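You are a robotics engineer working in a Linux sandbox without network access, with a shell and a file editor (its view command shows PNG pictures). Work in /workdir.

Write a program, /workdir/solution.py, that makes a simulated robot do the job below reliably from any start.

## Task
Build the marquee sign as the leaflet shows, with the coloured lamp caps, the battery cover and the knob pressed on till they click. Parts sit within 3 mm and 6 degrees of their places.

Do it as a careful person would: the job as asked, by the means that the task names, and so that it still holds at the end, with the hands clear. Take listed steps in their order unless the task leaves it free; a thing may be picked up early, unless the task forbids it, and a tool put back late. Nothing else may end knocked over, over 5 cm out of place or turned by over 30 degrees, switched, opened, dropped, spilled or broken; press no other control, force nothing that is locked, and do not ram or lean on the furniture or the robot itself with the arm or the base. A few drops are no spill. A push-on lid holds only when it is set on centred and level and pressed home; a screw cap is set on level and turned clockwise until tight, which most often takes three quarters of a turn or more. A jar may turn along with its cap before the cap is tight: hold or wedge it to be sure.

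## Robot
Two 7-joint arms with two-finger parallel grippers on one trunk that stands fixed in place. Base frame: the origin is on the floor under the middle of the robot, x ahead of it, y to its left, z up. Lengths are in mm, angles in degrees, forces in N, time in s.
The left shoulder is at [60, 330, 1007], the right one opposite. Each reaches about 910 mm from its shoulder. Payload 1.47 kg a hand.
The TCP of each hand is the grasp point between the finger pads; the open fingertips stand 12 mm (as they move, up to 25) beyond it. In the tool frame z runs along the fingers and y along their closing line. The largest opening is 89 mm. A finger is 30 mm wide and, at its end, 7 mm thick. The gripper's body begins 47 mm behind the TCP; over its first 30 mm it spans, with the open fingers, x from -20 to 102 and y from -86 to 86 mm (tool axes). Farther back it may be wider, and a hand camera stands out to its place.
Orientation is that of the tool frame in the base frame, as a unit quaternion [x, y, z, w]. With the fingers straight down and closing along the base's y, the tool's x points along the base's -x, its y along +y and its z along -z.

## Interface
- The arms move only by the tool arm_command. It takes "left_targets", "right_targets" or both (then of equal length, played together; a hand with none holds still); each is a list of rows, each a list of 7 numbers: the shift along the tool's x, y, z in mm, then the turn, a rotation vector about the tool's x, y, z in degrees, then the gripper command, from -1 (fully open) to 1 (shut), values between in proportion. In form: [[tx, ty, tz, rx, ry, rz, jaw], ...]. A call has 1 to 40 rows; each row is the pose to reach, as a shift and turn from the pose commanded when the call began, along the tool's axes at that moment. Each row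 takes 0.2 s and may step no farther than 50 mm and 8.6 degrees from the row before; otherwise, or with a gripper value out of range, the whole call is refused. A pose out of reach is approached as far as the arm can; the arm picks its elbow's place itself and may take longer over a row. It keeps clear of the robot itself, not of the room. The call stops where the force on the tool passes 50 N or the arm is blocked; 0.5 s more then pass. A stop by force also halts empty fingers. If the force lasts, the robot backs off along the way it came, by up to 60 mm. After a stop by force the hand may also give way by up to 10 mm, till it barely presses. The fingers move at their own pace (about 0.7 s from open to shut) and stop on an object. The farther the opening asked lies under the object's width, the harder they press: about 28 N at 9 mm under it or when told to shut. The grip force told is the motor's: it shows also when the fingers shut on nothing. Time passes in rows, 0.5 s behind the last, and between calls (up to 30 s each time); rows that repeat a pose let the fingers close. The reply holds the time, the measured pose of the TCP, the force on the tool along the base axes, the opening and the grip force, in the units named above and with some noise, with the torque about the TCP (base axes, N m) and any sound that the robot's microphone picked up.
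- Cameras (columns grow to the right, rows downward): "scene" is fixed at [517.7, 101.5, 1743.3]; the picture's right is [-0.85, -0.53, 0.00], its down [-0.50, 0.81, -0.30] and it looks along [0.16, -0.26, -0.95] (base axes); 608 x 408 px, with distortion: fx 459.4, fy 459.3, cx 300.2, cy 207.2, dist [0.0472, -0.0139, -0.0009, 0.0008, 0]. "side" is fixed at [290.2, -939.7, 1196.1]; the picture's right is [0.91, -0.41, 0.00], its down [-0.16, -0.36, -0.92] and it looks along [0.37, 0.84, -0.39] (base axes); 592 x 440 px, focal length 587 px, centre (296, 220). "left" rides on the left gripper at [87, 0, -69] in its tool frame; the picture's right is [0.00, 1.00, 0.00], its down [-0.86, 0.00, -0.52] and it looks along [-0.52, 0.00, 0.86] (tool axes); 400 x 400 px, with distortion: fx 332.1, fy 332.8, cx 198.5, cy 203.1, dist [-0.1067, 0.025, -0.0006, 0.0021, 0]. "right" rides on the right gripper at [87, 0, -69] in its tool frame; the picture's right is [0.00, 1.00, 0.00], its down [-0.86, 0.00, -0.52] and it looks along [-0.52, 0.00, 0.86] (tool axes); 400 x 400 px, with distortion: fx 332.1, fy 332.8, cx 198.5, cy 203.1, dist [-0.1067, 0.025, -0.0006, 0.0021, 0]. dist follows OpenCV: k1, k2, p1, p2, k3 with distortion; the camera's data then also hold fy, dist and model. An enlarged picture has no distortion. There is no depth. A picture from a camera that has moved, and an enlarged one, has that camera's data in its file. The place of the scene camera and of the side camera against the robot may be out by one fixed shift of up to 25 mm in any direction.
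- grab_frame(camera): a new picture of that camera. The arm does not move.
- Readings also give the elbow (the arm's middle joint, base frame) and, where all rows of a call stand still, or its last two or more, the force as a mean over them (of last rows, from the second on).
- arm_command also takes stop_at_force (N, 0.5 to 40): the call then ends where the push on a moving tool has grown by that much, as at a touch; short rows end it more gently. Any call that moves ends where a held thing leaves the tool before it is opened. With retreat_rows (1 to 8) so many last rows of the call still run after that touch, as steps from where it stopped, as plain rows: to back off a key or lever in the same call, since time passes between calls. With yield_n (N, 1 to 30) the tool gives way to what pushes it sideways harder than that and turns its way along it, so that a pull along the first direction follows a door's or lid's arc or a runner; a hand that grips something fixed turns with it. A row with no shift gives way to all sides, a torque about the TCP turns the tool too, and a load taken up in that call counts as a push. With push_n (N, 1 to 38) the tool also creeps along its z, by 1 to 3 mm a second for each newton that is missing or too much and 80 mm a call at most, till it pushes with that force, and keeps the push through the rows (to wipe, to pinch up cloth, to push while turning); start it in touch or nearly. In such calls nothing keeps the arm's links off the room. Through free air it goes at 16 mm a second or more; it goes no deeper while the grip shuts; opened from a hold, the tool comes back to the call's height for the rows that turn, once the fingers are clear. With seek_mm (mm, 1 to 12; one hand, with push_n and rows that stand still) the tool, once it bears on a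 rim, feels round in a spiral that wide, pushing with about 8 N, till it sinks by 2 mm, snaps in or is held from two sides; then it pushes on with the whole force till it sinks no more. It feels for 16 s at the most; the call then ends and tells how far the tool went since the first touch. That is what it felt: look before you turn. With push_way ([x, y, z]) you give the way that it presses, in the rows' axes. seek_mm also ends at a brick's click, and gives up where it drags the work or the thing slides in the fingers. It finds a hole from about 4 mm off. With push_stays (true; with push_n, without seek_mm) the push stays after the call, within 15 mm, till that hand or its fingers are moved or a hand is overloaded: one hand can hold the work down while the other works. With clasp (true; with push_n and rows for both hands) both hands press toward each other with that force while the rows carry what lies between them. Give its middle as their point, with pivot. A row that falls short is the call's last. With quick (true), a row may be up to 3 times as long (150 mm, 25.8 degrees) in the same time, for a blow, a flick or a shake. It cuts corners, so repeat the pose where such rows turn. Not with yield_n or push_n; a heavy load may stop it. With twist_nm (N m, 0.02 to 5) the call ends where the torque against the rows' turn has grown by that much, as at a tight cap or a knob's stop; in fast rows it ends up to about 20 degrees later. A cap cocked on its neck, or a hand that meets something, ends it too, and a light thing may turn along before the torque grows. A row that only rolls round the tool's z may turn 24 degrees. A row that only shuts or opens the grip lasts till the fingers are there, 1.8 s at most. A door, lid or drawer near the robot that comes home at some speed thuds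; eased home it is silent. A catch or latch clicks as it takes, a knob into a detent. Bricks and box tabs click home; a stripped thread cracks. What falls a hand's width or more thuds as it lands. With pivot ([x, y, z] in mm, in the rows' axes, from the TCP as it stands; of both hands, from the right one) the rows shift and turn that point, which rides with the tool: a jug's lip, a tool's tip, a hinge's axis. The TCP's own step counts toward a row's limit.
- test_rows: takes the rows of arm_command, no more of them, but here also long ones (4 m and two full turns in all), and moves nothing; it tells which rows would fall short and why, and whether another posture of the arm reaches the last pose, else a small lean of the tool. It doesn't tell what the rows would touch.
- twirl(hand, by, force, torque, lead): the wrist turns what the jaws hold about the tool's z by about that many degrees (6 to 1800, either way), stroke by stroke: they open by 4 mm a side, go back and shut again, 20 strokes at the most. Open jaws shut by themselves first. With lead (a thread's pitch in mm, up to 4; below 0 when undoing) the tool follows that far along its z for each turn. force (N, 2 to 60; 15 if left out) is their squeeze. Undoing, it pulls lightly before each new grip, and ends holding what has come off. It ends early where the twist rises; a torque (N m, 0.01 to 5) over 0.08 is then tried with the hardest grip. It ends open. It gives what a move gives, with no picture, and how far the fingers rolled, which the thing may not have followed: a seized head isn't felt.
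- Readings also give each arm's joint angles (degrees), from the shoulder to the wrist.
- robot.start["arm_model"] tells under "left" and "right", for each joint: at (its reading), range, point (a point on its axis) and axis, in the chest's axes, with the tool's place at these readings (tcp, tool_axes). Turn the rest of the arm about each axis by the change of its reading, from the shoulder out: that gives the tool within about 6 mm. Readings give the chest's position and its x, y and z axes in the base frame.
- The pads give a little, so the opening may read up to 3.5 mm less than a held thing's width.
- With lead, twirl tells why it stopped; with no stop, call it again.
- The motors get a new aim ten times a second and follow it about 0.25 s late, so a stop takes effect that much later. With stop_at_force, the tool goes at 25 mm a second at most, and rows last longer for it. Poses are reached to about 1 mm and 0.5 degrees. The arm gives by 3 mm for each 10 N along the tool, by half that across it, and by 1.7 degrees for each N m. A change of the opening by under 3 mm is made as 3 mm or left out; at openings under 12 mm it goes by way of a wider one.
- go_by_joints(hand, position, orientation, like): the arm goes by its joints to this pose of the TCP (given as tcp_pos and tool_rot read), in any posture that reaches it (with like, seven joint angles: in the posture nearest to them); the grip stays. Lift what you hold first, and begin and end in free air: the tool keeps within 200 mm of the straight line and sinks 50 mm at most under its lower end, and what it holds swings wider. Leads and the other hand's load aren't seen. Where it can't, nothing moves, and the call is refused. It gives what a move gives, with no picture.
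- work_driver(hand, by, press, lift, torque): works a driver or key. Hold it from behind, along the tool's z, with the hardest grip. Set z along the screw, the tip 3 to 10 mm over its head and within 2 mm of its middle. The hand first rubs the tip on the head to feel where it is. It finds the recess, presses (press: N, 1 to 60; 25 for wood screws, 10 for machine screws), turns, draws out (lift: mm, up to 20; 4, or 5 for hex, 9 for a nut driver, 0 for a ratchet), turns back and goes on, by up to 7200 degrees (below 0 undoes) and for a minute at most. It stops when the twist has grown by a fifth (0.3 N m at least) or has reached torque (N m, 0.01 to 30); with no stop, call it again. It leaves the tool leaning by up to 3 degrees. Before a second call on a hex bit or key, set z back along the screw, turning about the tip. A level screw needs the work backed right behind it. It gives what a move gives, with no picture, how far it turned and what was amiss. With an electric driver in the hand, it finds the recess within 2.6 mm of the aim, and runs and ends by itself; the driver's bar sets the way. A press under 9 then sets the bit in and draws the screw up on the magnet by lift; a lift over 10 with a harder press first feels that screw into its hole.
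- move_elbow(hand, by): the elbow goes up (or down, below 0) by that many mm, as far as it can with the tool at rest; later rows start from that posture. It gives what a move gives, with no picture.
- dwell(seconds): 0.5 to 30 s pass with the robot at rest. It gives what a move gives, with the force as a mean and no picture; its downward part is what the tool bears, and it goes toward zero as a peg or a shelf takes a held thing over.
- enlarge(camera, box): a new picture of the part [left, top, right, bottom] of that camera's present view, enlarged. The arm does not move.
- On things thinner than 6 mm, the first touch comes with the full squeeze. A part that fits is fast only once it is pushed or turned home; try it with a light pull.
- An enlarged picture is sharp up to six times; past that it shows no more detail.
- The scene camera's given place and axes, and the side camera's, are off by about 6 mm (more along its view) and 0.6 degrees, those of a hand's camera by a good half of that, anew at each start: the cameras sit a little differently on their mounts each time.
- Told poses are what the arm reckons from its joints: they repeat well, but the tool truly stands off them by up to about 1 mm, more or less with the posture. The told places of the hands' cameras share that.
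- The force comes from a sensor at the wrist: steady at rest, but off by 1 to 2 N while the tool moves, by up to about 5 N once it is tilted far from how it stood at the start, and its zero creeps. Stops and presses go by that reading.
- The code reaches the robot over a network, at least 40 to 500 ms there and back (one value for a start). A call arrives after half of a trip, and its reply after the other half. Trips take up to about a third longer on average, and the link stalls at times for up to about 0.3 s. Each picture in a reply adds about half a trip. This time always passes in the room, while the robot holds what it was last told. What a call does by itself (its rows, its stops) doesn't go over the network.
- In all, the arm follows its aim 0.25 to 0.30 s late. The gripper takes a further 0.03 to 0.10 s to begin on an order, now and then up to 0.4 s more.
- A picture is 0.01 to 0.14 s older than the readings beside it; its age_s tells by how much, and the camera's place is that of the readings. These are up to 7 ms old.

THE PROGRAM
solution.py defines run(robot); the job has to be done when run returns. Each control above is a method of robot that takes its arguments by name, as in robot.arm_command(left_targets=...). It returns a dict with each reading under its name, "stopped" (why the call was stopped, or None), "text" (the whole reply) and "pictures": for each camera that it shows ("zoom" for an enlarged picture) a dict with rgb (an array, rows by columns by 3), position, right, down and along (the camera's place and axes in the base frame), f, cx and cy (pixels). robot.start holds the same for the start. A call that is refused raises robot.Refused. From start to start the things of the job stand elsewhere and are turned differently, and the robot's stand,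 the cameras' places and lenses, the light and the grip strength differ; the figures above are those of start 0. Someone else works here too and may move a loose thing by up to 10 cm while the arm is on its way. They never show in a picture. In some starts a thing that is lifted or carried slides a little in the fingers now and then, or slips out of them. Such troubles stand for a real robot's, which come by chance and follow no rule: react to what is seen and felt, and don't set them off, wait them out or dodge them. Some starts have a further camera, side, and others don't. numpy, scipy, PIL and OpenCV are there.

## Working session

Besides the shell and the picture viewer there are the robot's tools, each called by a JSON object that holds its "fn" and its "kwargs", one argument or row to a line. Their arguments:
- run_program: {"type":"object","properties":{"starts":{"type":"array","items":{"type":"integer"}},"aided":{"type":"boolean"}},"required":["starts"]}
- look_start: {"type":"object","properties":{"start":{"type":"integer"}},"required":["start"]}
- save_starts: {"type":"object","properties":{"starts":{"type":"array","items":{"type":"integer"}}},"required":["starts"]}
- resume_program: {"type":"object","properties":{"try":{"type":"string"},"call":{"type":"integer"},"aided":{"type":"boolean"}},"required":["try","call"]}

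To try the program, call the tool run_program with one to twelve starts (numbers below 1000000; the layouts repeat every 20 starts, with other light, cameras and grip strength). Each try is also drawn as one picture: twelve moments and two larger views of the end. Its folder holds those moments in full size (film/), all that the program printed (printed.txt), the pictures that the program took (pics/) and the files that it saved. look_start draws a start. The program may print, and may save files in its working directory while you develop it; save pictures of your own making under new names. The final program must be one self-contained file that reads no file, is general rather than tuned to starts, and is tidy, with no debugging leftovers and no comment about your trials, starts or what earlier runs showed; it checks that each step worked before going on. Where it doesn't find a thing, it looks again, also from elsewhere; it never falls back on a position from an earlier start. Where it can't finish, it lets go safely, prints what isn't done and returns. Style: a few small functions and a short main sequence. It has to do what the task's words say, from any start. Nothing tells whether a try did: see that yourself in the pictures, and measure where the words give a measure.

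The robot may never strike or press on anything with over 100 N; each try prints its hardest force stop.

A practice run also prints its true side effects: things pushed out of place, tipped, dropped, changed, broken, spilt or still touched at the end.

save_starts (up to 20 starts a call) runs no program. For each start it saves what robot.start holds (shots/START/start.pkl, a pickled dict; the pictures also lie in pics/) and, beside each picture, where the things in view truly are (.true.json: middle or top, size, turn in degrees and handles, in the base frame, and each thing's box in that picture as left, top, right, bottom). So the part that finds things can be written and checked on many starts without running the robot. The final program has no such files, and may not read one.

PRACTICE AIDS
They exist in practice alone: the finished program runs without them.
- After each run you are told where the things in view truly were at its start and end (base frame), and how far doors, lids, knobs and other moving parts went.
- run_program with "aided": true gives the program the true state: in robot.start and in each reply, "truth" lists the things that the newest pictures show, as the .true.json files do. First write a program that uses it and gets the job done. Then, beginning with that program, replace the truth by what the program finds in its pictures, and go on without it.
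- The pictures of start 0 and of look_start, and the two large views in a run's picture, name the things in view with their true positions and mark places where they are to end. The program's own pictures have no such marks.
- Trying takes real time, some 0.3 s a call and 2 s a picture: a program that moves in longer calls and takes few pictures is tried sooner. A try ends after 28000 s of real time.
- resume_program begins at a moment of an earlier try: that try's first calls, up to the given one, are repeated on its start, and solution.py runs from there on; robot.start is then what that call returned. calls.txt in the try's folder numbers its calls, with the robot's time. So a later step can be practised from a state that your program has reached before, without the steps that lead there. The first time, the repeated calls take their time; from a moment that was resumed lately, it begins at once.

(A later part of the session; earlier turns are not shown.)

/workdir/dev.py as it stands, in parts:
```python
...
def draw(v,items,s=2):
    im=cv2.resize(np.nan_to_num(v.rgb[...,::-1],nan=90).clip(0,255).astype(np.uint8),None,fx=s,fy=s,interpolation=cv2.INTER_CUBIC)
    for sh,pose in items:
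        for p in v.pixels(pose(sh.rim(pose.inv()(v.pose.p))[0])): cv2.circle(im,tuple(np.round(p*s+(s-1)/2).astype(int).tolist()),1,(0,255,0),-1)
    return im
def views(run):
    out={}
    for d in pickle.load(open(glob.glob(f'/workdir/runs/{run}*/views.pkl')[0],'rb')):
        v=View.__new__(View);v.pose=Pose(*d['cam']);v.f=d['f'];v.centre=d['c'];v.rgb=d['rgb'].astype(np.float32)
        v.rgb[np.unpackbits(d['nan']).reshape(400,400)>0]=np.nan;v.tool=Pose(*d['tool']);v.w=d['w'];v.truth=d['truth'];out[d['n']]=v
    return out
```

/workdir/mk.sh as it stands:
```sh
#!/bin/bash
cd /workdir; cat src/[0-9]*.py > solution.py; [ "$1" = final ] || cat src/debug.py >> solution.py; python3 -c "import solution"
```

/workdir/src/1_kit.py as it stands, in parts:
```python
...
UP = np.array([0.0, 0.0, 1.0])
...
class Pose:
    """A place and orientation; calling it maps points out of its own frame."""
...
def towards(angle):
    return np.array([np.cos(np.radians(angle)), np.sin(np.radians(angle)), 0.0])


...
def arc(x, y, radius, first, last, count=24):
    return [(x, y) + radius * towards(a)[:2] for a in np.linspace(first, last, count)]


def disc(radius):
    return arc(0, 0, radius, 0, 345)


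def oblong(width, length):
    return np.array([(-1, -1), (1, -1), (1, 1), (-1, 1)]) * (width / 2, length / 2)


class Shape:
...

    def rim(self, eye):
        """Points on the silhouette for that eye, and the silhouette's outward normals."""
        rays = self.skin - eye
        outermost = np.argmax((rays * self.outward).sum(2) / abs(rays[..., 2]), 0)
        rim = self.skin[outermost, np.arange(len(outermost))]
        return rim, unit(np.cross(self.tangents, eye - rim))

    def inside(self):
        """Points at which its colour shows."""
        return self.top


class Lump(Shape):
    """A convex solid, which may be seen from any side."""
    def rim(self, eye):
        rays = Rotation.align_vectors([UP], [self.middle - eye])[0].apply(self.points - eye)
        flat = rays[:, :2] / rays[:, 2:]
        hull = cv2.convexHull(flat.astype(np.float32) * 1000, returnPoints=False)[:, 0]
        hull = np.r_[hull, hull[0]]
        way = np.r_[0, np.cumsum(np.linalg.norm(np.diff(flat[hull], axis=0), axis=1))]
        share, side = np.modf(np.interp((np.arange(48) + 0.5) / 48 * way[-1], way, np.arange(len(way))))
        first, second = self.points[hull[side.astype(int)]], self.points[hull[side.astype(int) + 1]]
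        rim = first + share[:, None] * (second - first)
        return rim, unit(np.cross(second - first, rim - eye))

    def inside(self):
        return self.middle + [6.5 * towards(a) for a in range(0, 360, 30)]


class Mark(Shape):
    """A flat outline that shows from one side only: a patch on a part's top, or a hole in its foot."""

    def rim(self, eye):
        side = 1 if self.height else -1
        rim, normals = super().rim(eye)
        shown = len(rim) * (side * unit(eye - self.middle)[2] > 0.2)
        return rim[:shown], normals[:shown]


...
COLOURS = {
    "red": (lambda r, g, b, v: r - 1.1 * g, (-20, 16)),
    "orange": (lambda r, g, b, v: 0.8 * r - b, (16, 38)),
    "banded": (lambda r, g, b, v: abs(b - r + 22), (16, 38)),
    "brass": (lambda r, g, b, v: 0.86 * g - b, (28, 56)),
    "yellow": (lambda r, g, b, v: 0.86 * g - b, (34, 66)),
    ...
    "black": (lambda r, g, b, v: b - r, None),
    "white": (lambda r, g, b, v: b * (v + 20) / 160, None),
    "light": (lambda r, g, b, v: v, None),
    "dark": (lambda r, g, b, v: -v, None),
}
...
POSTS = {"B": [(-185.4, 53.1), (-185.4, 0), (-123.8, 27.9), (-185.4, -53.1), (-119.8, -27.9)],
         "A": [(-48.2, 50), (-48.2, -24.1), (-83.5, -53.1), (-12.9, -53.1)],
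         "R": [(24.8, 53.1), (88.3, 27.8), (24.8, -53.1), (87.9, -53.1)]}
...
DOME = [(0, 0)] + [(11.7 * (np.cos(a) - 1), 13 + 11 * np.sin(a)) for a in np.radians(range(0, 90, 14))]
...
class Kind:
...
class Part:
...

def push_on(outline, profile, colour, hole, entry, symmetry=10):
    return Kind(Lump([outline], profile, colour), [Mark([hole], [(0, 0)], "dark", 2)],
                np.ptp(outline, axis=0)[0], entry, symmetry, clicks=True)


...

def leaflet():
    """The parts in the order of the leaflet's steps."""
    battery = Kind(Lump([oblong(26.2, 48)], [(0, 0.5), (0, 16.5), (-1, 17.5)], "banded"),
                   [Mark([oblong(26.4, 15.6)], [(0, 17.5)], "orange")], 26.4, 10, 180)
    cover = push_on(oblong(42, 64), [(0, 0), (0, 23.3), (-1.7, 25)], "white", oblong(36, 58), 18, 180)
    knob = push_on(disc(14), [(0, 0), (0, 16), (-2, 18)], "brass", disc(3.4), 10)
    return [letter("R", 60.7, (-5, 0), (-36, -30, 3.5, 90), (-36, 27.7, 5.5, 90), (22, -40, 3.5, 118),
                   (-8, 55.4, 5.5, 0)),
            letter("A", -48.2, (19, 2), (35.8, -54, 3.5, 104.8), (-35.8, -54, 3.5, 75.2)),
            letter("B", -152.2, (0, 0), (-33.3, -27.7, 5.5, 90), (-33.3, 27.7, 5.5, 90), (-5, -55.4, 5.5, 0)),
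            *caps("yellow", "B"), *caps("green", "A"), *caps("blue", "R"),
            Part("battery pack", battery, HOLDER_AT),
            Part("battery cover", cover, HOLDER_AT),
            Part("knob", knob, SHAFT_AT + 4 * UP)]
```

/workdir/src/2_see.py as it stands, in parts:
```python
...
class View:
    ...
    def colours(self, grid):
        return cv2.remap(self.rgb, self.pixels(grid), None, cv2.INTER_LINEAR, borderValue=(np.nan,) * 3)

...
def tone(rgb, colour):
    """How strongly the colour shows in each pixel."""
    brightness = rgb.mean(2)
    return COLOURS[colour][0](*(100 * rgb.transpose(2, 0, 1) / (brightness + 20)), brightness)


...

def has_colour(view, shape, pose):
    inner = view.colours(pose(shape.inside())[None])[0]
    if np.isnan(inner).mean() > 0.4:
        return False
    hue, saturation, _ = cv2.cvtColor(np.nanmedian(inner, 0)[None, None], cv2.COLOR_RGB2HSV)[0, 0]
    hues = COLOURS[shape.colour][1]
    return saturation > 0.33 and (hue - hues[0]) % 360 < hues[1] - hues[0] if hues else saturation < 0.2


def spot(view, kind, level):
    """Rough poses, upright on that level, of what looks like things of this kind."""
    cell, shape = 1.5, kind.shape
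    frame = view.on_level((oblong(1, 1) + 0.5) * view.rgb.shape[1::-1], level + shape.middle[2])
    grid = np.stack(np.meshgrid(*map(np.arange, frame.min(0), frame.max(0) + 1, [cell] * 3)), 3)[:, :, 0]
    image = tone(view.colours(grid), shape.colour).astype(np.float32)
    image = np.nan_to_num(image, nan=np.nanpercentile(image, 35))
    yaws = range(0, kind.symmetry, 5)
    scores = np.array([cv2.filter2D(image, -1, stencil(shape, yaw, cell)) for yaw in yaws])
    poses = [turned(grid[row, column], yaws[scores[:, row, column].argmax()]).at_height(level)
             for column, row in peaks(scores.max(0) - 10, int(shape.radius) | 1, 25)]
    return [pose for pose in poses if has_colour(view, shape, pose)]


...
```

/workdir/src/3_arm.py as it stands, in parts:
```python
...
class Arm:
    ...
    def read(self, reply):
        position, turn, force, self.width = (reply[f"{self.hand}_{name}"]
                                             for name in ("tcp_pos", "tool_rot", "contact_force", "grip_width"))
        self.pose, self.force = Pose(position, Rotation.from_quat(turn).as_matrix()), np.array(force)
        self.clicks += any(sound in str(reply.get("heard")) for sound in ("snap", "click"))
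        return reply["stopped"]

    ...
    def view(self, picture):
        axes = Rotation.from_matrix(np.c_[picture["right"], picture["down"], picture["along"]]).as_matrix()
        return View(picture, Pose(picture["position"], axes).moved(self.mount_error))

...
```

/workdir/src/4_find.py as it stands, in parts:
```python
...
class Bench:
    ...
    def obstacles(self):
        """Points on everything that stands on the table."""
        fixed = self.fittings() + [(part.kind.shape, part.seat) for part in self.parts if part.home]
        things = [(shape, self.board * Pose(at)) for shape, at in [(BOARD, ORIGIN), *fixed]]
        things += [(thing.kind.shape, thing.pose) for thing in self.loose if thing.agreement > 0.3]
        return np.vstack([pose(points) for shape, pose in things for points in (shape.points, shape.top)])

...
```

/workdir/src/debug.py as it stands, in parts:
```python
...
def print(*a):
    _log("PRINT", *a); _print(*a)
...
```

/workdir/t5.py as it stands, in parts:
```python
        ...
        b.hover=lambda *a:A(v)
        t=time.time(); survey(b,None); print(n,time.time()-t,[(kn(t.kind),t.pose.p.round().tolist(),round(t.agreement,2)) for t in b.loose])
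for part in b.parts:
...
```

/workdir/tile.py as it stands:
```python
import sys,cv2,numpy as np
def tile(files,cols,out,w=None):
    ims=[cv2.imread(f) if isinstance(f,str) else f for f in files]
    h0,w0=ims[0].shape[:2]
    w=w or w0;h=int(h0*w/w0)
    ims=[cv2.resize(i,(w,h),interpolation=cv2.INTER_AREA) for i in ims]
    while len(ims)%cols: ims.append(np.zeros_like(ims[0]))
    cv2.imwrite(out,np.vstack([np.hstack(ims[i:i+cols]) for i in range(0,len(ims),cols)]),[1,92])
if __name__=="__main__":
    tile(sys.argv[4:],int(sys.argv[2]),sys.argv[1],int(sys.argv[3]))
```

View /workdir/v/a.jpg

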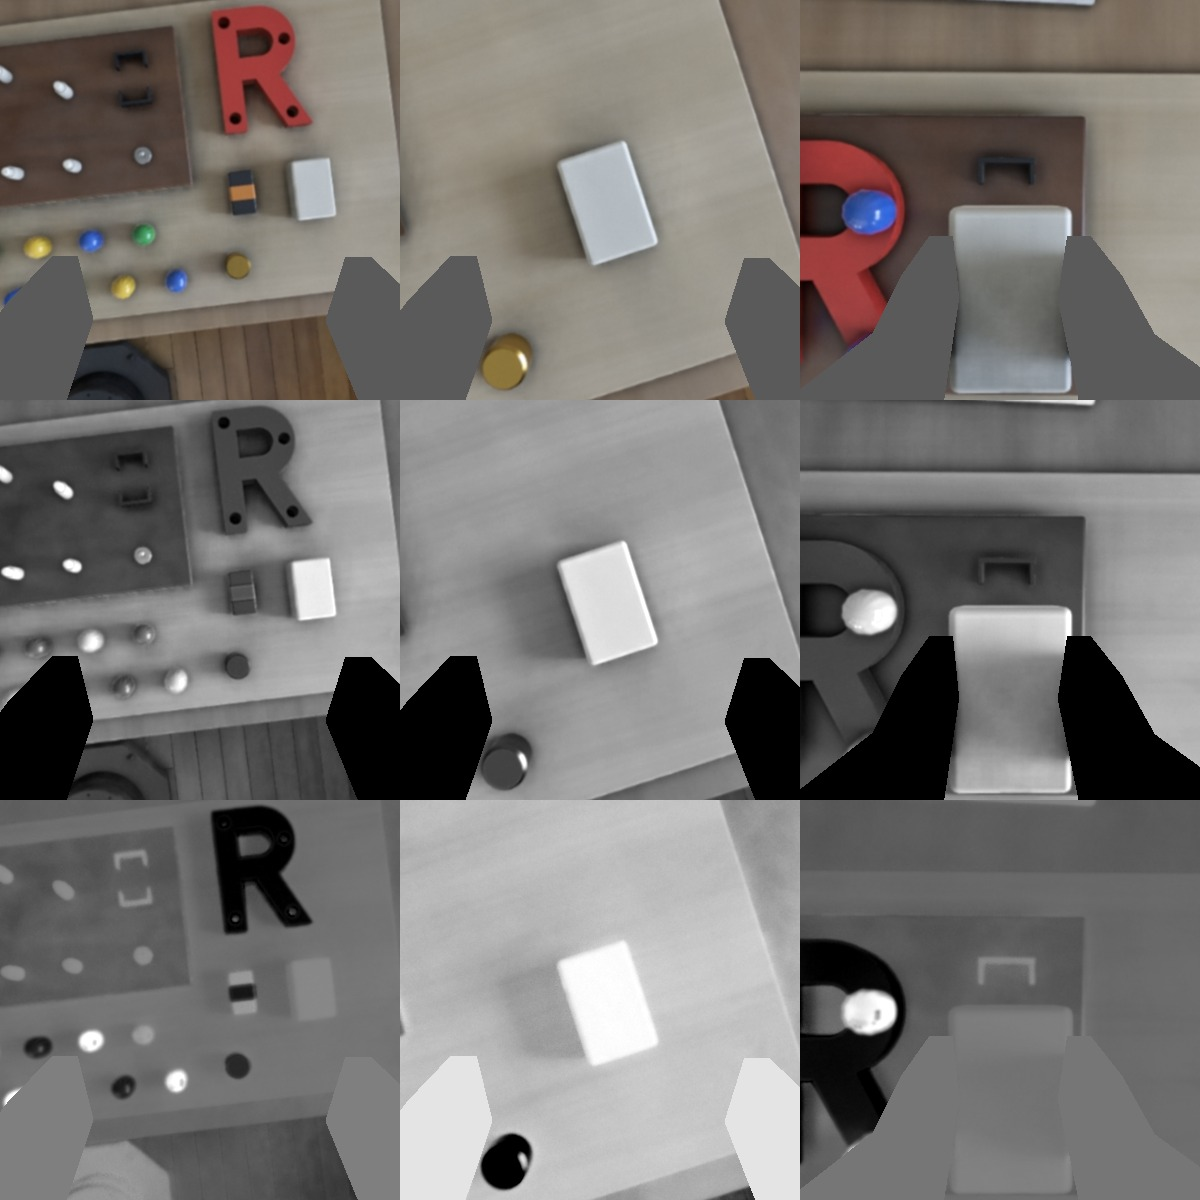

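View /workdir/v/b.jpg

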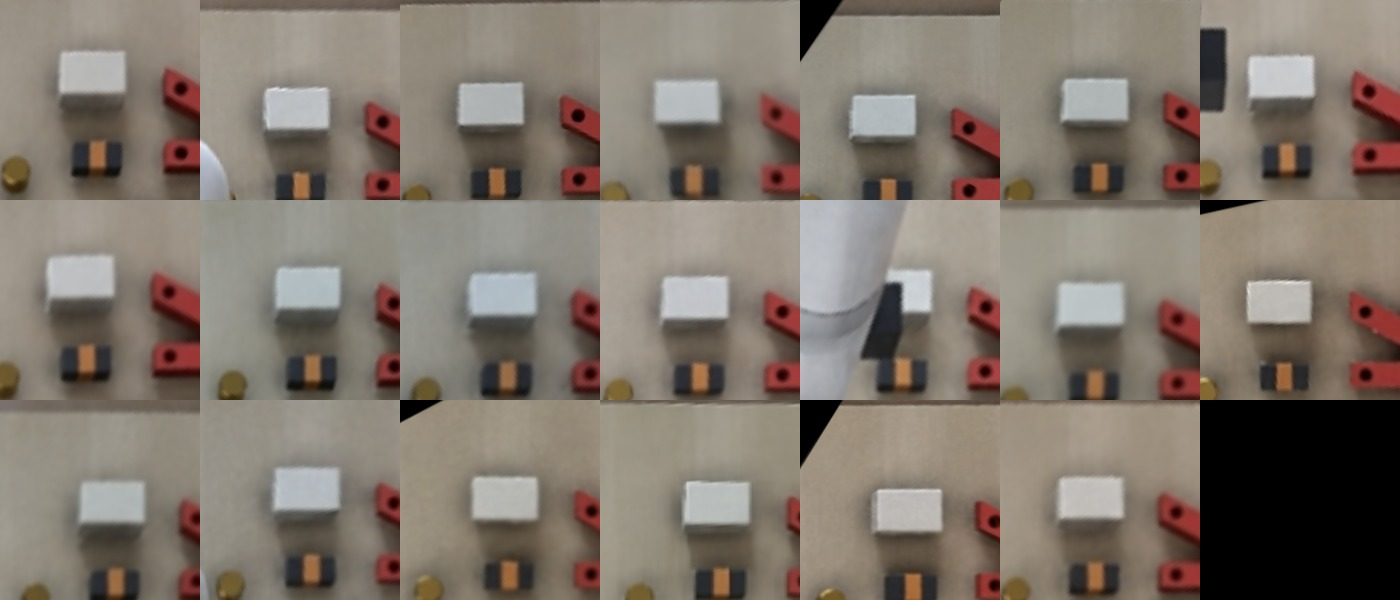

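```bash
cd /workdir && python3 - <<'E'
p='src/1_kit.py'; s=open(p).read()
s=s.replace('''    def rim(self, eye):
        rays = Rotation.align_vectors([UP], [self.middle - eye])[0].apply(self.points - eye)
''','''    def showing(self, eye):
        return self.points

    def rim(self, eye):
        points = self.showing(eye)
        rays = Rotation.align_vectors([UP], [self.middle - eye])[0].apply(points - eye)
''')
s=s.replace("first, second = self.points[hull[side.astype(int)]], self.points[hull[side.astype(int) + 1]]","first, second = points[hull[side.astype(int)]], points[hull[side.astype(int) + 1]]")
s=s.replace('''class Mark(Shape):''','''class PaleBox(Lump):
    """A box of which only the uppermost face stands out."""

    def showing(self, eye):
        way = eye - self.middle
        nearness = self.points @ (np.sign(way) * (abs(way) == abs(way).max()))
        return self.points[nearness > nearness.max() - 2]


class Mark(Shape):''')
a=s.index('def push_on('); b=s.index('def leaflet')
s=s[:a]+'''def push_on(shape, hole, entry, symmetry=10):
    return Kind(shape, [Mark([hole], [(0, 0)], "dark", 4)], np.ptp(shape.points[:, 0]), entry, symmetry, clicks=True)


def caps(colour, name):
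    kind = push_on(Lump([disc(11.8)], DOME, colour), disc(4.8), 8.5)
    return [Part(f"{colour} cap {k}", kind, np.array([x, y, 16.5])) for k, (x, y) in enumerate(POSTS[name], 1)]


'''+s[b:]
s=s.replace('''push_on(oblong(42, 64), [(0, 0), (0, 23.3), (-1.7, 25)], "white", oblong(36, 58), 18, 180)''','''push_on(PaleBox([oblong(42, 64)], [(0, 0), (0, 23.3), (-1.7, 25)], "white"), oblong(36, 58), 18, 180)''')
s=s.replace('''push_on(disc(14), [(0, 0), (0, 16), (-2, 18)], "brass", disc(3.4), 10)''','''push_on(Lump([disc(14)], [(0, 0), (0, 16), (-2, 18)], "brass"), disc(3.4), 10)''')
s=s.replace('''    "light": (lambda r, g, b, v: v, None),\n''','')
open(p,'w').write(s)
p='src/2_see.py'; s=open(p).read()
s=s.replace('''    image = tone(view.colours(grid), shape.colour).astype(np.float32)
    image = np.nan_to_num(image, nan=np.nanpercentile(image, 35))
''','''    image = tone(view.colours(grid), shape.colour)
    image = np.fmax(image, np.nanpercentile(image, 70)).astype(np.float32)
''').replace("scores.max(0) - 10,","scores.max(0) - 7,")
open(p,'w').write(s)
E
sed -i 's/round(t.agreement,2))/round(float(t.agreement),2))/' t5.py; python3 t5.py | tail -20
```

```text
52 2.0089316368103027 [('letter R', [765.0, -239.0, 762.0], 0.91), ('battery cover', [655.0, -521.0, 744.0], 1.0), ('yellow cap 1', [626.0, -30.0, 744.0], 1.0), ('yellow cap 1', [571.0, -121.0, 744.0], 1.0), ('yellow cap 1', [627.0, -211.0, 744.0], 1.0), ('green cap 1', [570.0, -61.0, 744.0], 1.0), ('green cap 1', [627.0, -150.0, 744.0], 1.0), ('blue cap 1', [627.0, -90.0, 744.0], 1.0), ('blue cap 1', [571.0, -181.0, 744.0], 1.0), ('blue cap 1', [628.0, -271.0, 744.0], 1.0), ('blue cap 1', [572.0, -360.0, 744.0], 1.0), ('green cap 1', [570.0, -241.0, 744.0], 0.98), ('green cap 1', [628.0, -330.0, 744.0], 0.98), ('knob',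 [579.0, -432.0, 744.0], 0.97), ('yellow cap 1', [572.0, -301.0, 744.0], 0.96), ('yellow cap 1', [572.0, -1.0, 744.0], 0.96), ('letter A', [626.0, 120.0, 743.0], 0.94), ('letter B', [796.0, 121.0, 743.0], 0.94), ('battery pack', [660.0, -446.0, 744.0], 0.86), ('battery pack', [486.0, -549.0, 744.0], 0.55), ('battery cover', [562.0, -380.0, 744.0], 0.54), ('battery cover', [559.0, 230.0, 744.0], 0.48), ('battery cover', [555.0, -39.0, 744.0], 0.4), ('battery cover', [610.0, -292.0, 744.0], 0.31), ('battery cover', [660.0, 242.0, 744.0], 0.31), ('battery cover', [661.0, 57.0, 744.0], 0.29), ('battery cover', [556.0, 32.0, 744.0], 0.29), ('battery cover', [562.0, -513.0, 744.0], 0.28), ('knob', [502.0, -538.0, 744.0], 0.25), ('battery cover', [610.0, -108.0, 744.0], 0.25), ('battery cover', [718.0, 231.0, 744.0], 0.21), ('battery cover', [621.0, -352.0, 744.0], 0.21), ('battery cover', [799.0, 233.0, 744.0], 0.14), ('battery cover', [668.0, -600.0, 744.0], 0.03), ('knob', [430.0, -531.0, 744.0], 0.0)]
letter R [ 765.43 -239.16  744.  ] right [ 719.89 -264.73  775.37] 29 31 end -5 28 0.02
letter A [626.39 119.71 744.  ] left [565.71 156.68 775.37] -14 31 end -3 -15 0.01
letter B [795.64 120.93 744.  ] left [761.07 153.93 777.37] 0 31 end -7 0 0.01
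yellow cap 1 [626.18 -29.92 744.  ] left [624.81 -29.13 774.57] -30 31 end 0 -21 0.03
yellow cap 2 [571.55  -0.92 744.  ] right [570.53  -2.13 774.57] 50 31 end 0 27 0.07
yellow cap 3 [ 627.47 -210.78  744.  ] right [ 625.91 -211.05  774.57] 10 31 end 0 22 0.03
yellow cap 4 [ 570.66 -120.62  744.  ] right [ 569.18 -121.16  774.57] 20 31 end 0 29 0.03
yellow cap 5 [ 572.19 -300.56  744.  ] right [ 570.64 -300.28  774.57] -10 31 end 0 24 0.21
green cap 1 [ 627.14 -150.45  744.  ] right [ 625.65 -150.99  774.57] 20 31 end 0 19 0.03
noplan green cap 2
green cap 3 [ 569.94 -241.25  744.  ] right [ 568.36 -241.25  774.57] 0 31 end -3 32 0.04
green cap 4 [ 628.07 -329.94  744.  ] right [ 627.06 -328.73  774.57] -50 31 end -1 26 0.05
noplan blue cap 1
blue cap 2 [ 570.93 -181.08  744.  ] right [ 569.45 -181.62  774.57] 20 31 end 0 0 0.03
blue cap 3 [626.62 -90.31 744.  ] right [625.14 -90.85 774.57] 20 31 end 0 9 0.03
noplan blue cap 4
battery pack [ 660.44 -445.78  744.  ] right [ 658.87 -445.81  775.07] 1 31 end -32 0 0.02
battery cover [ 655.4  -521.27  744.  ] right [ 653.82 -521.27  774.57] 0 31 end 0 0 0.01
knob [ 579.33 -431.9   744.  ] right [ 578.54 -430.53  774.57] -60 31 end 0 -4 0.04
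```

```bash
cd /workdir && cat > t7.py <<'E'
from dev import *
import sol
V=views('009')
parts=leaflet(); kinds={p.name:p.kind for p in parts if not p.name[-1] in '2345'}
pk=sol.peaks; last={}
def peaks2(score,w,c):
    r=pk(score,w,c); last['s']=[score[b,a]+7 for a,b in r]; last['i']=0; return r
sol.peaks=peaks2
hc=sol.has_colour
def hc2(v,s,p):
    ok=hc(v,s,p); 
    if ok: last['o'].append((round(float(last['s'][last['i']])),int(p.p[0]),int(p.p[1])))
    last['i']+=1; return ok
sol.has_colour=hc2
for n in (4,29,48,50,52,477,508,539):
    print(n)
    for name,k in kinds.items():
        last['o']=[]; spot(V[n],k,744); 
        if last['o']: print('   ',name,last['o'][:8])
E
python3 t7.py
```

```text
4
    letter A [(30, 783, 105)]
    letter B [(21, 789, 87)]
    yellow cap 1 [(29, 575, -6), (28, 630, -36), (27, 576, -300), (27, 575, -125), (26, 630, -213)]
    green cap 1 [(42, 575, -65), (41, 630, -153), (38, 575, -243)]
    blue cap 1 [(52, 630, -95), (46, 575, -183), (45, 630, -273)]
    battery cover [(18, 563, -204), (15, 612, -291), (13, 654, -377), (12, 560, -296), (12, 612, -113), (11, 561, 29), (10, 560, -53), (9, 558, -90)]
    knob [(29, 574, -6), (27, 629, -34), (24, 574, -124), (24, 575, -303), (23, 631, -214)]
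29
    letter R [(50, 797, -482)]
    letter A [(31, 782, -466)]
    letter B [(35, 798, -479)]
    yellow cap 1 [(29, 571, -302), (28, 625, -212), (27, 580, -430)]
    green cap 1 [(43, 625, -331)]
    blue cap 1 [(53, 625, -272), (48, 571, -361)]
    battery pack [(20, 659, -445)]
    battery cover [(43, 654, -524), (11, 557, -385), (8, 668, -599), (8, 561, -512)]
    knob [(29, 625, -211), (28, 571, -301), (27, 580, -430), (13, 659, -444), (8, 430, -531)]
48
    letter R [(35, 772, -231)]
    letter A [(34, 785, -219)]
    letter B [(35, 775, -231)]
    yellow cap 1 [(28, 626, -213), (27, 581, -428)]
    green cap 1 [(43, 571, -242), (33, 628, -330)]
    blue cap 1 [(53, 626, -272), (47, 571, -185), (39, 571, -363)]
    battery pack [(21, 660, -446), (11, 488, -551)]
    battery cover [(39, 655, -525), (7, 556, -387)]
    knob [(30, 626, -211), (26, 581, -428), (8, 501, -538)]
50
    letter R [(31, 764, -238), (19, 695, 68)]
    letter A [(25, 798, -238)]
    letter B [(26, 764, -235)]
    yellow cap 1 [(29, 570, -3), (29, 626, -31), (28, 570, -120), (27, 573, -297), (26, 627, -210)]
    green cap 1 [(44, 570, -61), (43, 627, -150), (36, 627, -328)]
    blue cap 1 [(53, 626, -91), (48, 570, -180), (47, 627, -270), (37, 572, -360)]
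    battery cover [(18, 560, -368), (17, 559, -187), (14, 620, -352), (12, 610, -292), (11, 610, -107), (9, 551, 33), (8, 553, -71), (8, 649, -284)]
    knob [(29, 569, 0), (28, 626, -30), (25, 572, -299), (25, 571, -120), (23, 628, -209)]
52
    letter R [(38, 798, 119), (24, 600, 113)]
    letter A [(47, 627, 120), (29, 816, 134)]
    letter B [(45, 797, 120), (22, 603, 114)]
    yellow cap 1 [(26, 572, 1)]
    green cap 1 [(34, 629, -145)]
    battery cover [(12, 559, 229), (10, 544, -23), (10, 556, 31), (8, 661, 57), (8, 718, 231), (8, 659, 241), (8, 799, 232)]
    knob [(24, 571, 0)]
477
    yellow cap 1 [(27, 578, -429)]
    battery pack [(24, 659, -445)]
    battery cover [(39, 654, -525)]
    knob [(30, 578, -430), (15, 659, -443)]
508
    yellow cap 1 [(26, 577, -426)]
    battery cover [(32, 653, -520)]
    knob [(26, 577, -427)]
539
    yellow cap 1 [(31, 580, -429)]
    knob [(33, 580, -430), (7, 457, -484)]
```

```bash
cd /workdir && python3 - <<'E'
p='src/2_see.py'; s=open(p).read()
a=s.index('def has_colour'); b=s.index('def spot(')
s=s[:a]+'''def has_colour(view, shape, pose):
    """Tells whether the shape's colour shows there, and more so than around it."""
    inner, outer = (view.colours(pose(points)[None])
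                    for points in (shape.inside(), shape.middle + ring(shape.radius + 8)))
    if max(np.isnan(inner).mean(), np.isnan(outer).mean() / 2) > 0.4:
        return False
    rgb = np.nanmedian(inner, 1, keepdims=True)
    hue, saturation, _ = cv2.cvtColor(rgb, cv2.COLOR_RGB2HSV)[0, 0]
    hues = COLOURS[shape.colour][1]
    return (tone(rgb, shape.colour).item() > np.nanpercentile(tone(outer, shape.colour), 70) + 7
            and (saturation > 0.33 and (hue - hues[0]) % 360 < hues[1] - hues[0] if hues else saturation < 0.25))


'''+s[b:]
open(p,'w').write(s)
p='src/1_kit.py'; s=open(p).read()
s=s.replace('''def disc(radius):
    return arc(0, 0, radius, 0, 345)
''','''def ring(radius):
    return radius * np.array([towards(a) for a in range(0, 360, 15)])


def disc(radius):
    return ring(radius)[:, :2]
''').replace("self.middle + [6.5 * towards(a) for a in range(0, 360, 30)]","self.middle + ring(6.5)")
open(p,'w').write(s)
E
python3 t7.py | grep -i 'batt\|^[0-9]'; python3 t5.py | tail -20; ./mk.sh
```

```text
4
    battery cover [(18, 563, -204), (13, 654, -377), (11, 561, 29), (10, 560, -53), (9, 558, -90)]
29
    battery pack [(20, 659, -445)]
    battery cover [(43, 654, -524), (11, 557, -385)]
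48
    battery pack [(21, 660, -446), (11, 488, -551)]
    battery cover [(39, 655, -525), (7, 556, -387)]
50
    battery cover [(18, 560, -368), (17, 559, -187), (14, 620, -352), (9, 551, 33), (8, 553, -71), (8, 554, -38)]
52
    battery cover [(12, 559, 229), (10, 544, -23), (10, 556, 31), (8, 661, 57)]
477
    battery pack [(24, 659, -445)]
    battery cover [(39, 654, -525)]
508
    battery cover [(32, 653, -520)]
539
52 2.0201823711395264 [('letter R', [765.0, -239.0, 762.0], 0.91), ('battery cover', [655.0, -521.0, 744.0], 1.0), ('yellow cap 1', [626.0, -30.0, 744.0], 1.0), ('yellow cap 1', [571.0, -121.0, 744.0], 1.0), ('yellow cap 1', [627.0, -211.0, 744.0], 1.0), ('green cap 1', [570.0, -61.0, 744.0], 1.0), ('green cap 1', [627.0, -150.0, 744.0], 1.0), ('blue cap 1', [627.0, -90.0, 744.0], 1.0), ('blue cap 1', [571.0, -181.0, 744.0], 1.0), ('blue cap 1', [628.0, -271.0, 744.0], 1.0), ('blue cap 1', [572.0, -360.0, 744.0], 1.0), ('green cap 1', [570.0, -241.0, 744.0], 0.98), ('green cap 1', [628.0, -330.0, 744.0], 0.98), ('knob', [579.0, -432.0, 744.0], 0.97), ('yellow cap 1', [572.0, -301.0, 744.0], 0.96), ('yellow cap 1', [572.0, -1.0, 744.0], 0.96), ('letter A', [626.0, 120.0, 743.0], 0.94), ('letter B', [796.0, 121.0, 743.0], 0.94), ('battery pack', [660.0, -446.0, 744.0], 0.86), ('battery pack', [486.0, -549.0, 744.0], 0.55), ('battery cover', [562.0, -380.0, 744.0], 0.54), ('battery cover', [559.0, 230.0, 744.0], 0.48), ('battery cover', [555.0, -39.0, 744.0], 0.4), ('battery cover', [661.0, 57.0, 744.0], 0.29), ('battery cover', [556.0, 32.0, 744.0], 0.29), ('battery cover', [621.0, -352.0, 744.0], 0.21)]
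letter R [ 765.43 -239.16  744.  ] right [ 719.89 -264.73  775.37] 29 31 end -5 28 0.01
letter A [626.39 119.71 744.  ] left [565.71 156.68 775.37] -14 31 end -3 -15 0.01
letter B [795.64 120.93 744.  ] left [761.07 153.93 777.37] 0 31 end -7 0 0.01
yellow cap 1 [626.18 -29.92 744.  ] left [624.81 -29.13 774.57] -30 31 end 0 -21 0.03
yellow cap 2 [571.55  -0.92 744.  ] right [570.53  -2.13 774.57] 50 31 end 0 27 0.07
yellow cap 3 [ 627.47 -210.78  744.  ] right [ 625.91 -211.05  774.57] 10 31 end 0 22 0.03
yellow cap 4 [ 570.66 -120.62  744.  ] right [ 569.18 -121.16  774.57] 20 31 end 0 29 0.03
yellow cap 5 [ 572.19 -300.56  744.  ] right [ 570.62 -300.56  774.57] 0 31 end 0 24 0.03
green cap 1 [ 627.14 -150.45  744.  ] right [ 625.65 -150.99  774.57] 20 31 end 0 19 0.03
noplan green cap 2
green cap 3 [ 569.94 -241.25  744.  ] right [ 568.39 -241.52  774.57] 10 31 end -3 32 0.04
green cap 4 [ 628.07 -329.94  744.  ] right [ 626.49 -329.94  774.57] 0 31 end -1 26 0.04
blue cap 1 [ 627.85 -270.64  744.  ] right [ 626.29 -270.91  774.57] 10 31 end 0 5 0.03
blue cap 2 [ 570.93 -181.08  744.  ] right [ 569.45 -181.62  774.57] 20 31 end 0 0 0.03
blue cap 3 [626.62 -90.31 744.  ] right [625.14 -90.85 774.57] 20 31 end 0 9 0.03
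noplan blue cap 4
battery pack [ 660.44 -445.78  744.  ] right [ 658.87 -445.81  775.07] 1 31 end -32 0 0.02
battery cover [ 655.4  -521.27  744.  ] right [ 653.82 -521.27  774.57] 0 31 end 0 0 0.01
knob [ 579.33 -431.9   744.  ] right [ 578.54 -430.53  774.57] -60 31 end 0 -4 0.04
```

```bash
cd /workdir && cat > t6.py <<'E'
from dev import *
import tile
V=views('009')
k=leaflet()[-2].kind
ims=[]
for n,p in ((50,(560,-368,744)),(50,(559,-187,744)),(52,(559,229,744))):
    v=V[n]; ims.append(draw(v,[(k.shape,Pose(p))],1))
    print(tone(v.colours(Pose(p)(k.shape.inside())[None]),'white').round(), tone(v.colours(Pose(p)(k.shape.middle+ring(46))[None]),'white').round())
for n in (50,4,52):
    t=np.nan_to_num(tone(V[n].rgb,'white')); ims.append(cv2.cvtColor(((t-60)*4).clip(0,255).astype(np.uint8),cv2.COLOR_GRAY2BGR))
tile.tile(ims,3,'v/a.jpg')
E
python3 t6.py
```

```text
[[151. 137. 120. 109. 100.  94.  91.  86.  86.  89.  91.  93.  94.  94.  94.  95.  95.  95.  95.  93.  93. 103. 125. 149.]] [[86. 86. 85. 76. 63. 68. 91. 93. 64. 73. 75. 76. 74. 81. 80. 73. nan nan nan nan nan nan nan 83.]]
[[142. 143. 135. 128. 120. 107.  89.  78.  77.  80.  83.  85.  85.  85.  86.  87.  86.  85.  84.  81.  77.  81. 103. 127.]] [[80. 81. 73. 71. 59. 61. 82. 84. 49. 57. 59. 61. 58. 66. 65. 66. nan nan nan nan nan 74. 80. 78.]]
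[[79. 79. 79. 79. 79. 80. 82. 81. 81. 82. 82. 82. 83. 82. 82. 82. 81. 81. 81. 81. 80. 79. 79. 79.]] [[78. 80. 81. 75. 39. 42. 42. 46. 56. 59. 63. 70. 58. 69. 63. 60. 51. 84. 79. 62. 58. 59. 68. 76.]]
```

View /workdir/v/a.jpg

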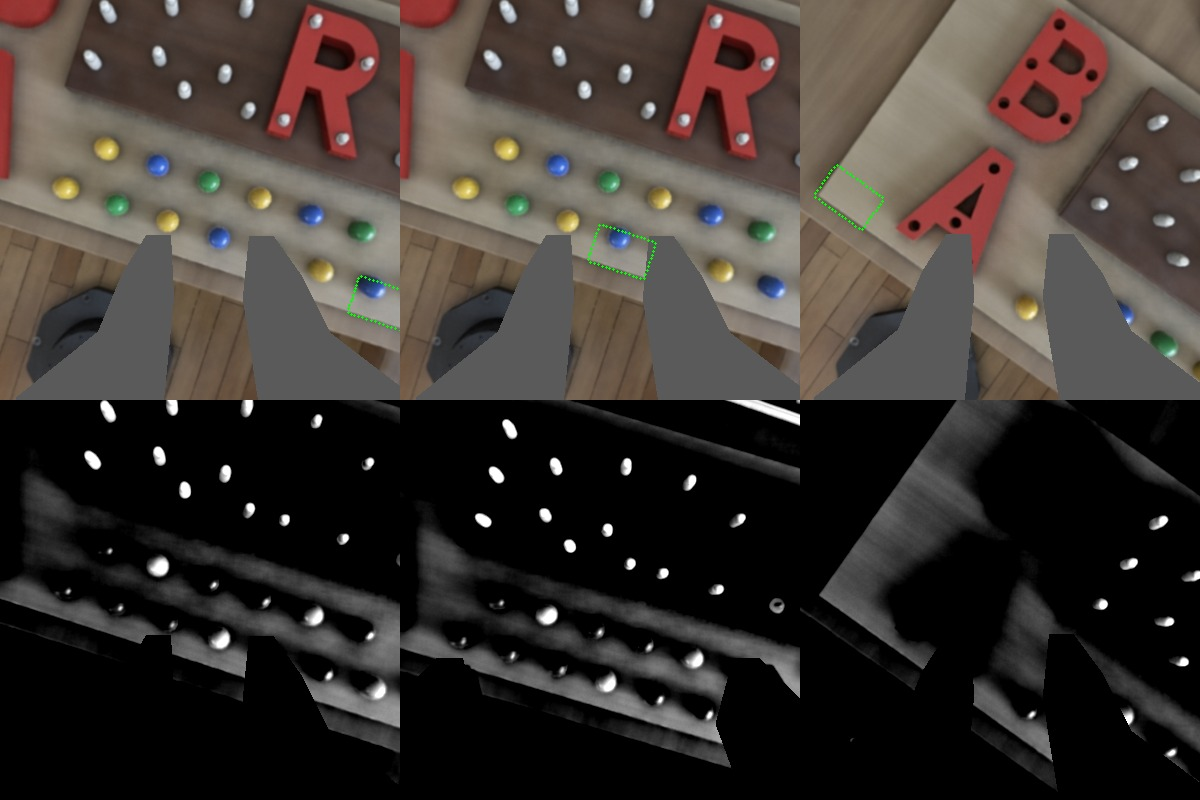

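```bash
cd /workdir && sed -i 's|"white": (lambda r, g, b, v: b \* (v + 20) / 160, None)|"white": (lambda r, g, b, v: np.minimum(b, r + 12) * (v + 20) / 300, None)|' src/1_kit.py && sed -i 's/if thing.agreement > 0.3\]/if thing.agreement > 0.55]/' src/4_find.py && python3 t7.py | grep -i 'batt\|^[0-9]'; python3 t5.py | tail -20 | cut -c1-150; ./mk.sh
```

```text
4
    battery cover [(7, 654, -377)]
29
    battery pack [(20, 659, -445)]
    battery cover [(23, 654, -524)]
48
    battery pack [(21, 660, -446), (11, 488, -551)]
    battery cover [(21, 655, -525)]
50
    battery cover [(8, 544, -377)]
52
477
    battery pack [(24, 659, -445)]
    battery cover [(21, 654, -525)]
508
    battery cover [(17, 653, -520)]
539
52 1.7667672634124756 [('letter R', [765.0, -239.0, 762.0], 0.91), ('battery cover', [655.0, -521.0, 744.0], 1.0), ('yellow cap 1', [626.0, -30.0, 744
letter R [ 765.43 -239.16  744.  ] right [ 719.89 -264.73  775.37] 29 31 end -5 28 0.01
letter A [626.39 119.71 744.  ] left [565.71 156.68 775.37] -14 31 end -3 -15 0.01
letter B [795.64 120.93 744.  ] left [761.07 153.93 777.37] 0 31 end -7 0 0.01
yellow cap 1 [626.18 -29.92 744.  ] left [624.81 -29.13 774.57] -30 31 end 0 -21 0.02
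yellow cap 2 [571.55  -0.92 744.  ] left [570.18  -0.13 774.57] -30 31 end 0 -23 0.02
yellow cap 3 [ 627.47 -210.78  744.  ] left [ 626.26 -209.76  774.57] -40 31 end 0 -28 0.02
yellow cap 4 [ 570.66 -120.62  744.  ] left [ 569.45 -119.6   774.57] -40 31 end 0 -31 0.02
yellow cap 5 [ 572.19 -300.56  744.  ] left [ 571.18 -299.35  774.57] -50 31 end 0 -26 0.02
green cap 1 [ 627.14 -150.45  744.  ] right [ 625.65 -150.99  774.57] 20 31 end 0 19 0.06
green cap 2 [570.21 -60.53 744.  ] right [568.85 -61.32 774.57] 30 31 end 0 19 0.02
green cap 3 [ 569.94 -241.25  744.  ] right [ 568.39 -241.52  774.57] 10 31 end -3 32 0.03
green cap 4 [ 628.07 -329.94  744.  ] right [ 626.49 -329.94  774.57] 0 31 end -1 26 0.03
blue cap 1 [ 627.85 -270.64  744.  ] right [ 626.29 -270.91  774.57] 10 31 end 0 5 0.03
blue cap 2 [ 570.93 -181.08  744.  ] right [ 569.45 -181.62  774.57] 20 31 end 0 0 0.03
blue cap 3 [626.62 -90.31 744.  ] right [625.14 -90.85 774.57] 20 31 end 0 9 0.03
blue cap 4 [ 572.46 -360.39  744.  ] right [ 570.88 -360.39  774.57] 0 31 end 0 9 0.03
battery pack [ 660.44 -445.78  744.  ] right [ 658.87 -445.81  775.07] 1 31 end -32 0 0.01
battery cover [ 655.4  -521.27  744.  ] right [ 653.82 -521.27  774.57] 0 31 end 0 0 0.01
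knob [ 579.33 -431.9   744.  ] right [ 577.77 -431.62  774.57] -10 31 end 0 -4 0.03
```

```bash
cd /workdir && ls runs && mkdir -p exp && cat > mk.sh <<'E'
#!/bin/bash
# ./mk.sh [final | exp/file.py]
cd /workdir; cat src/[0-9]*.py > solution.py
if [ "$1" != final ]; then cat src/debug.py $1 >> solution.py; fi
python3 -c "import solution"
E
cat > exp/tail.py <<'E'


_leaflet = leaflet
def leaflet():
    return _leaflet()[-3:]
E
./mk.sh exp/tail.py
```

```text
002_start0
003_start5
004_start0
005_start0
006_start0
007_start0
008_start0
009_start0
```

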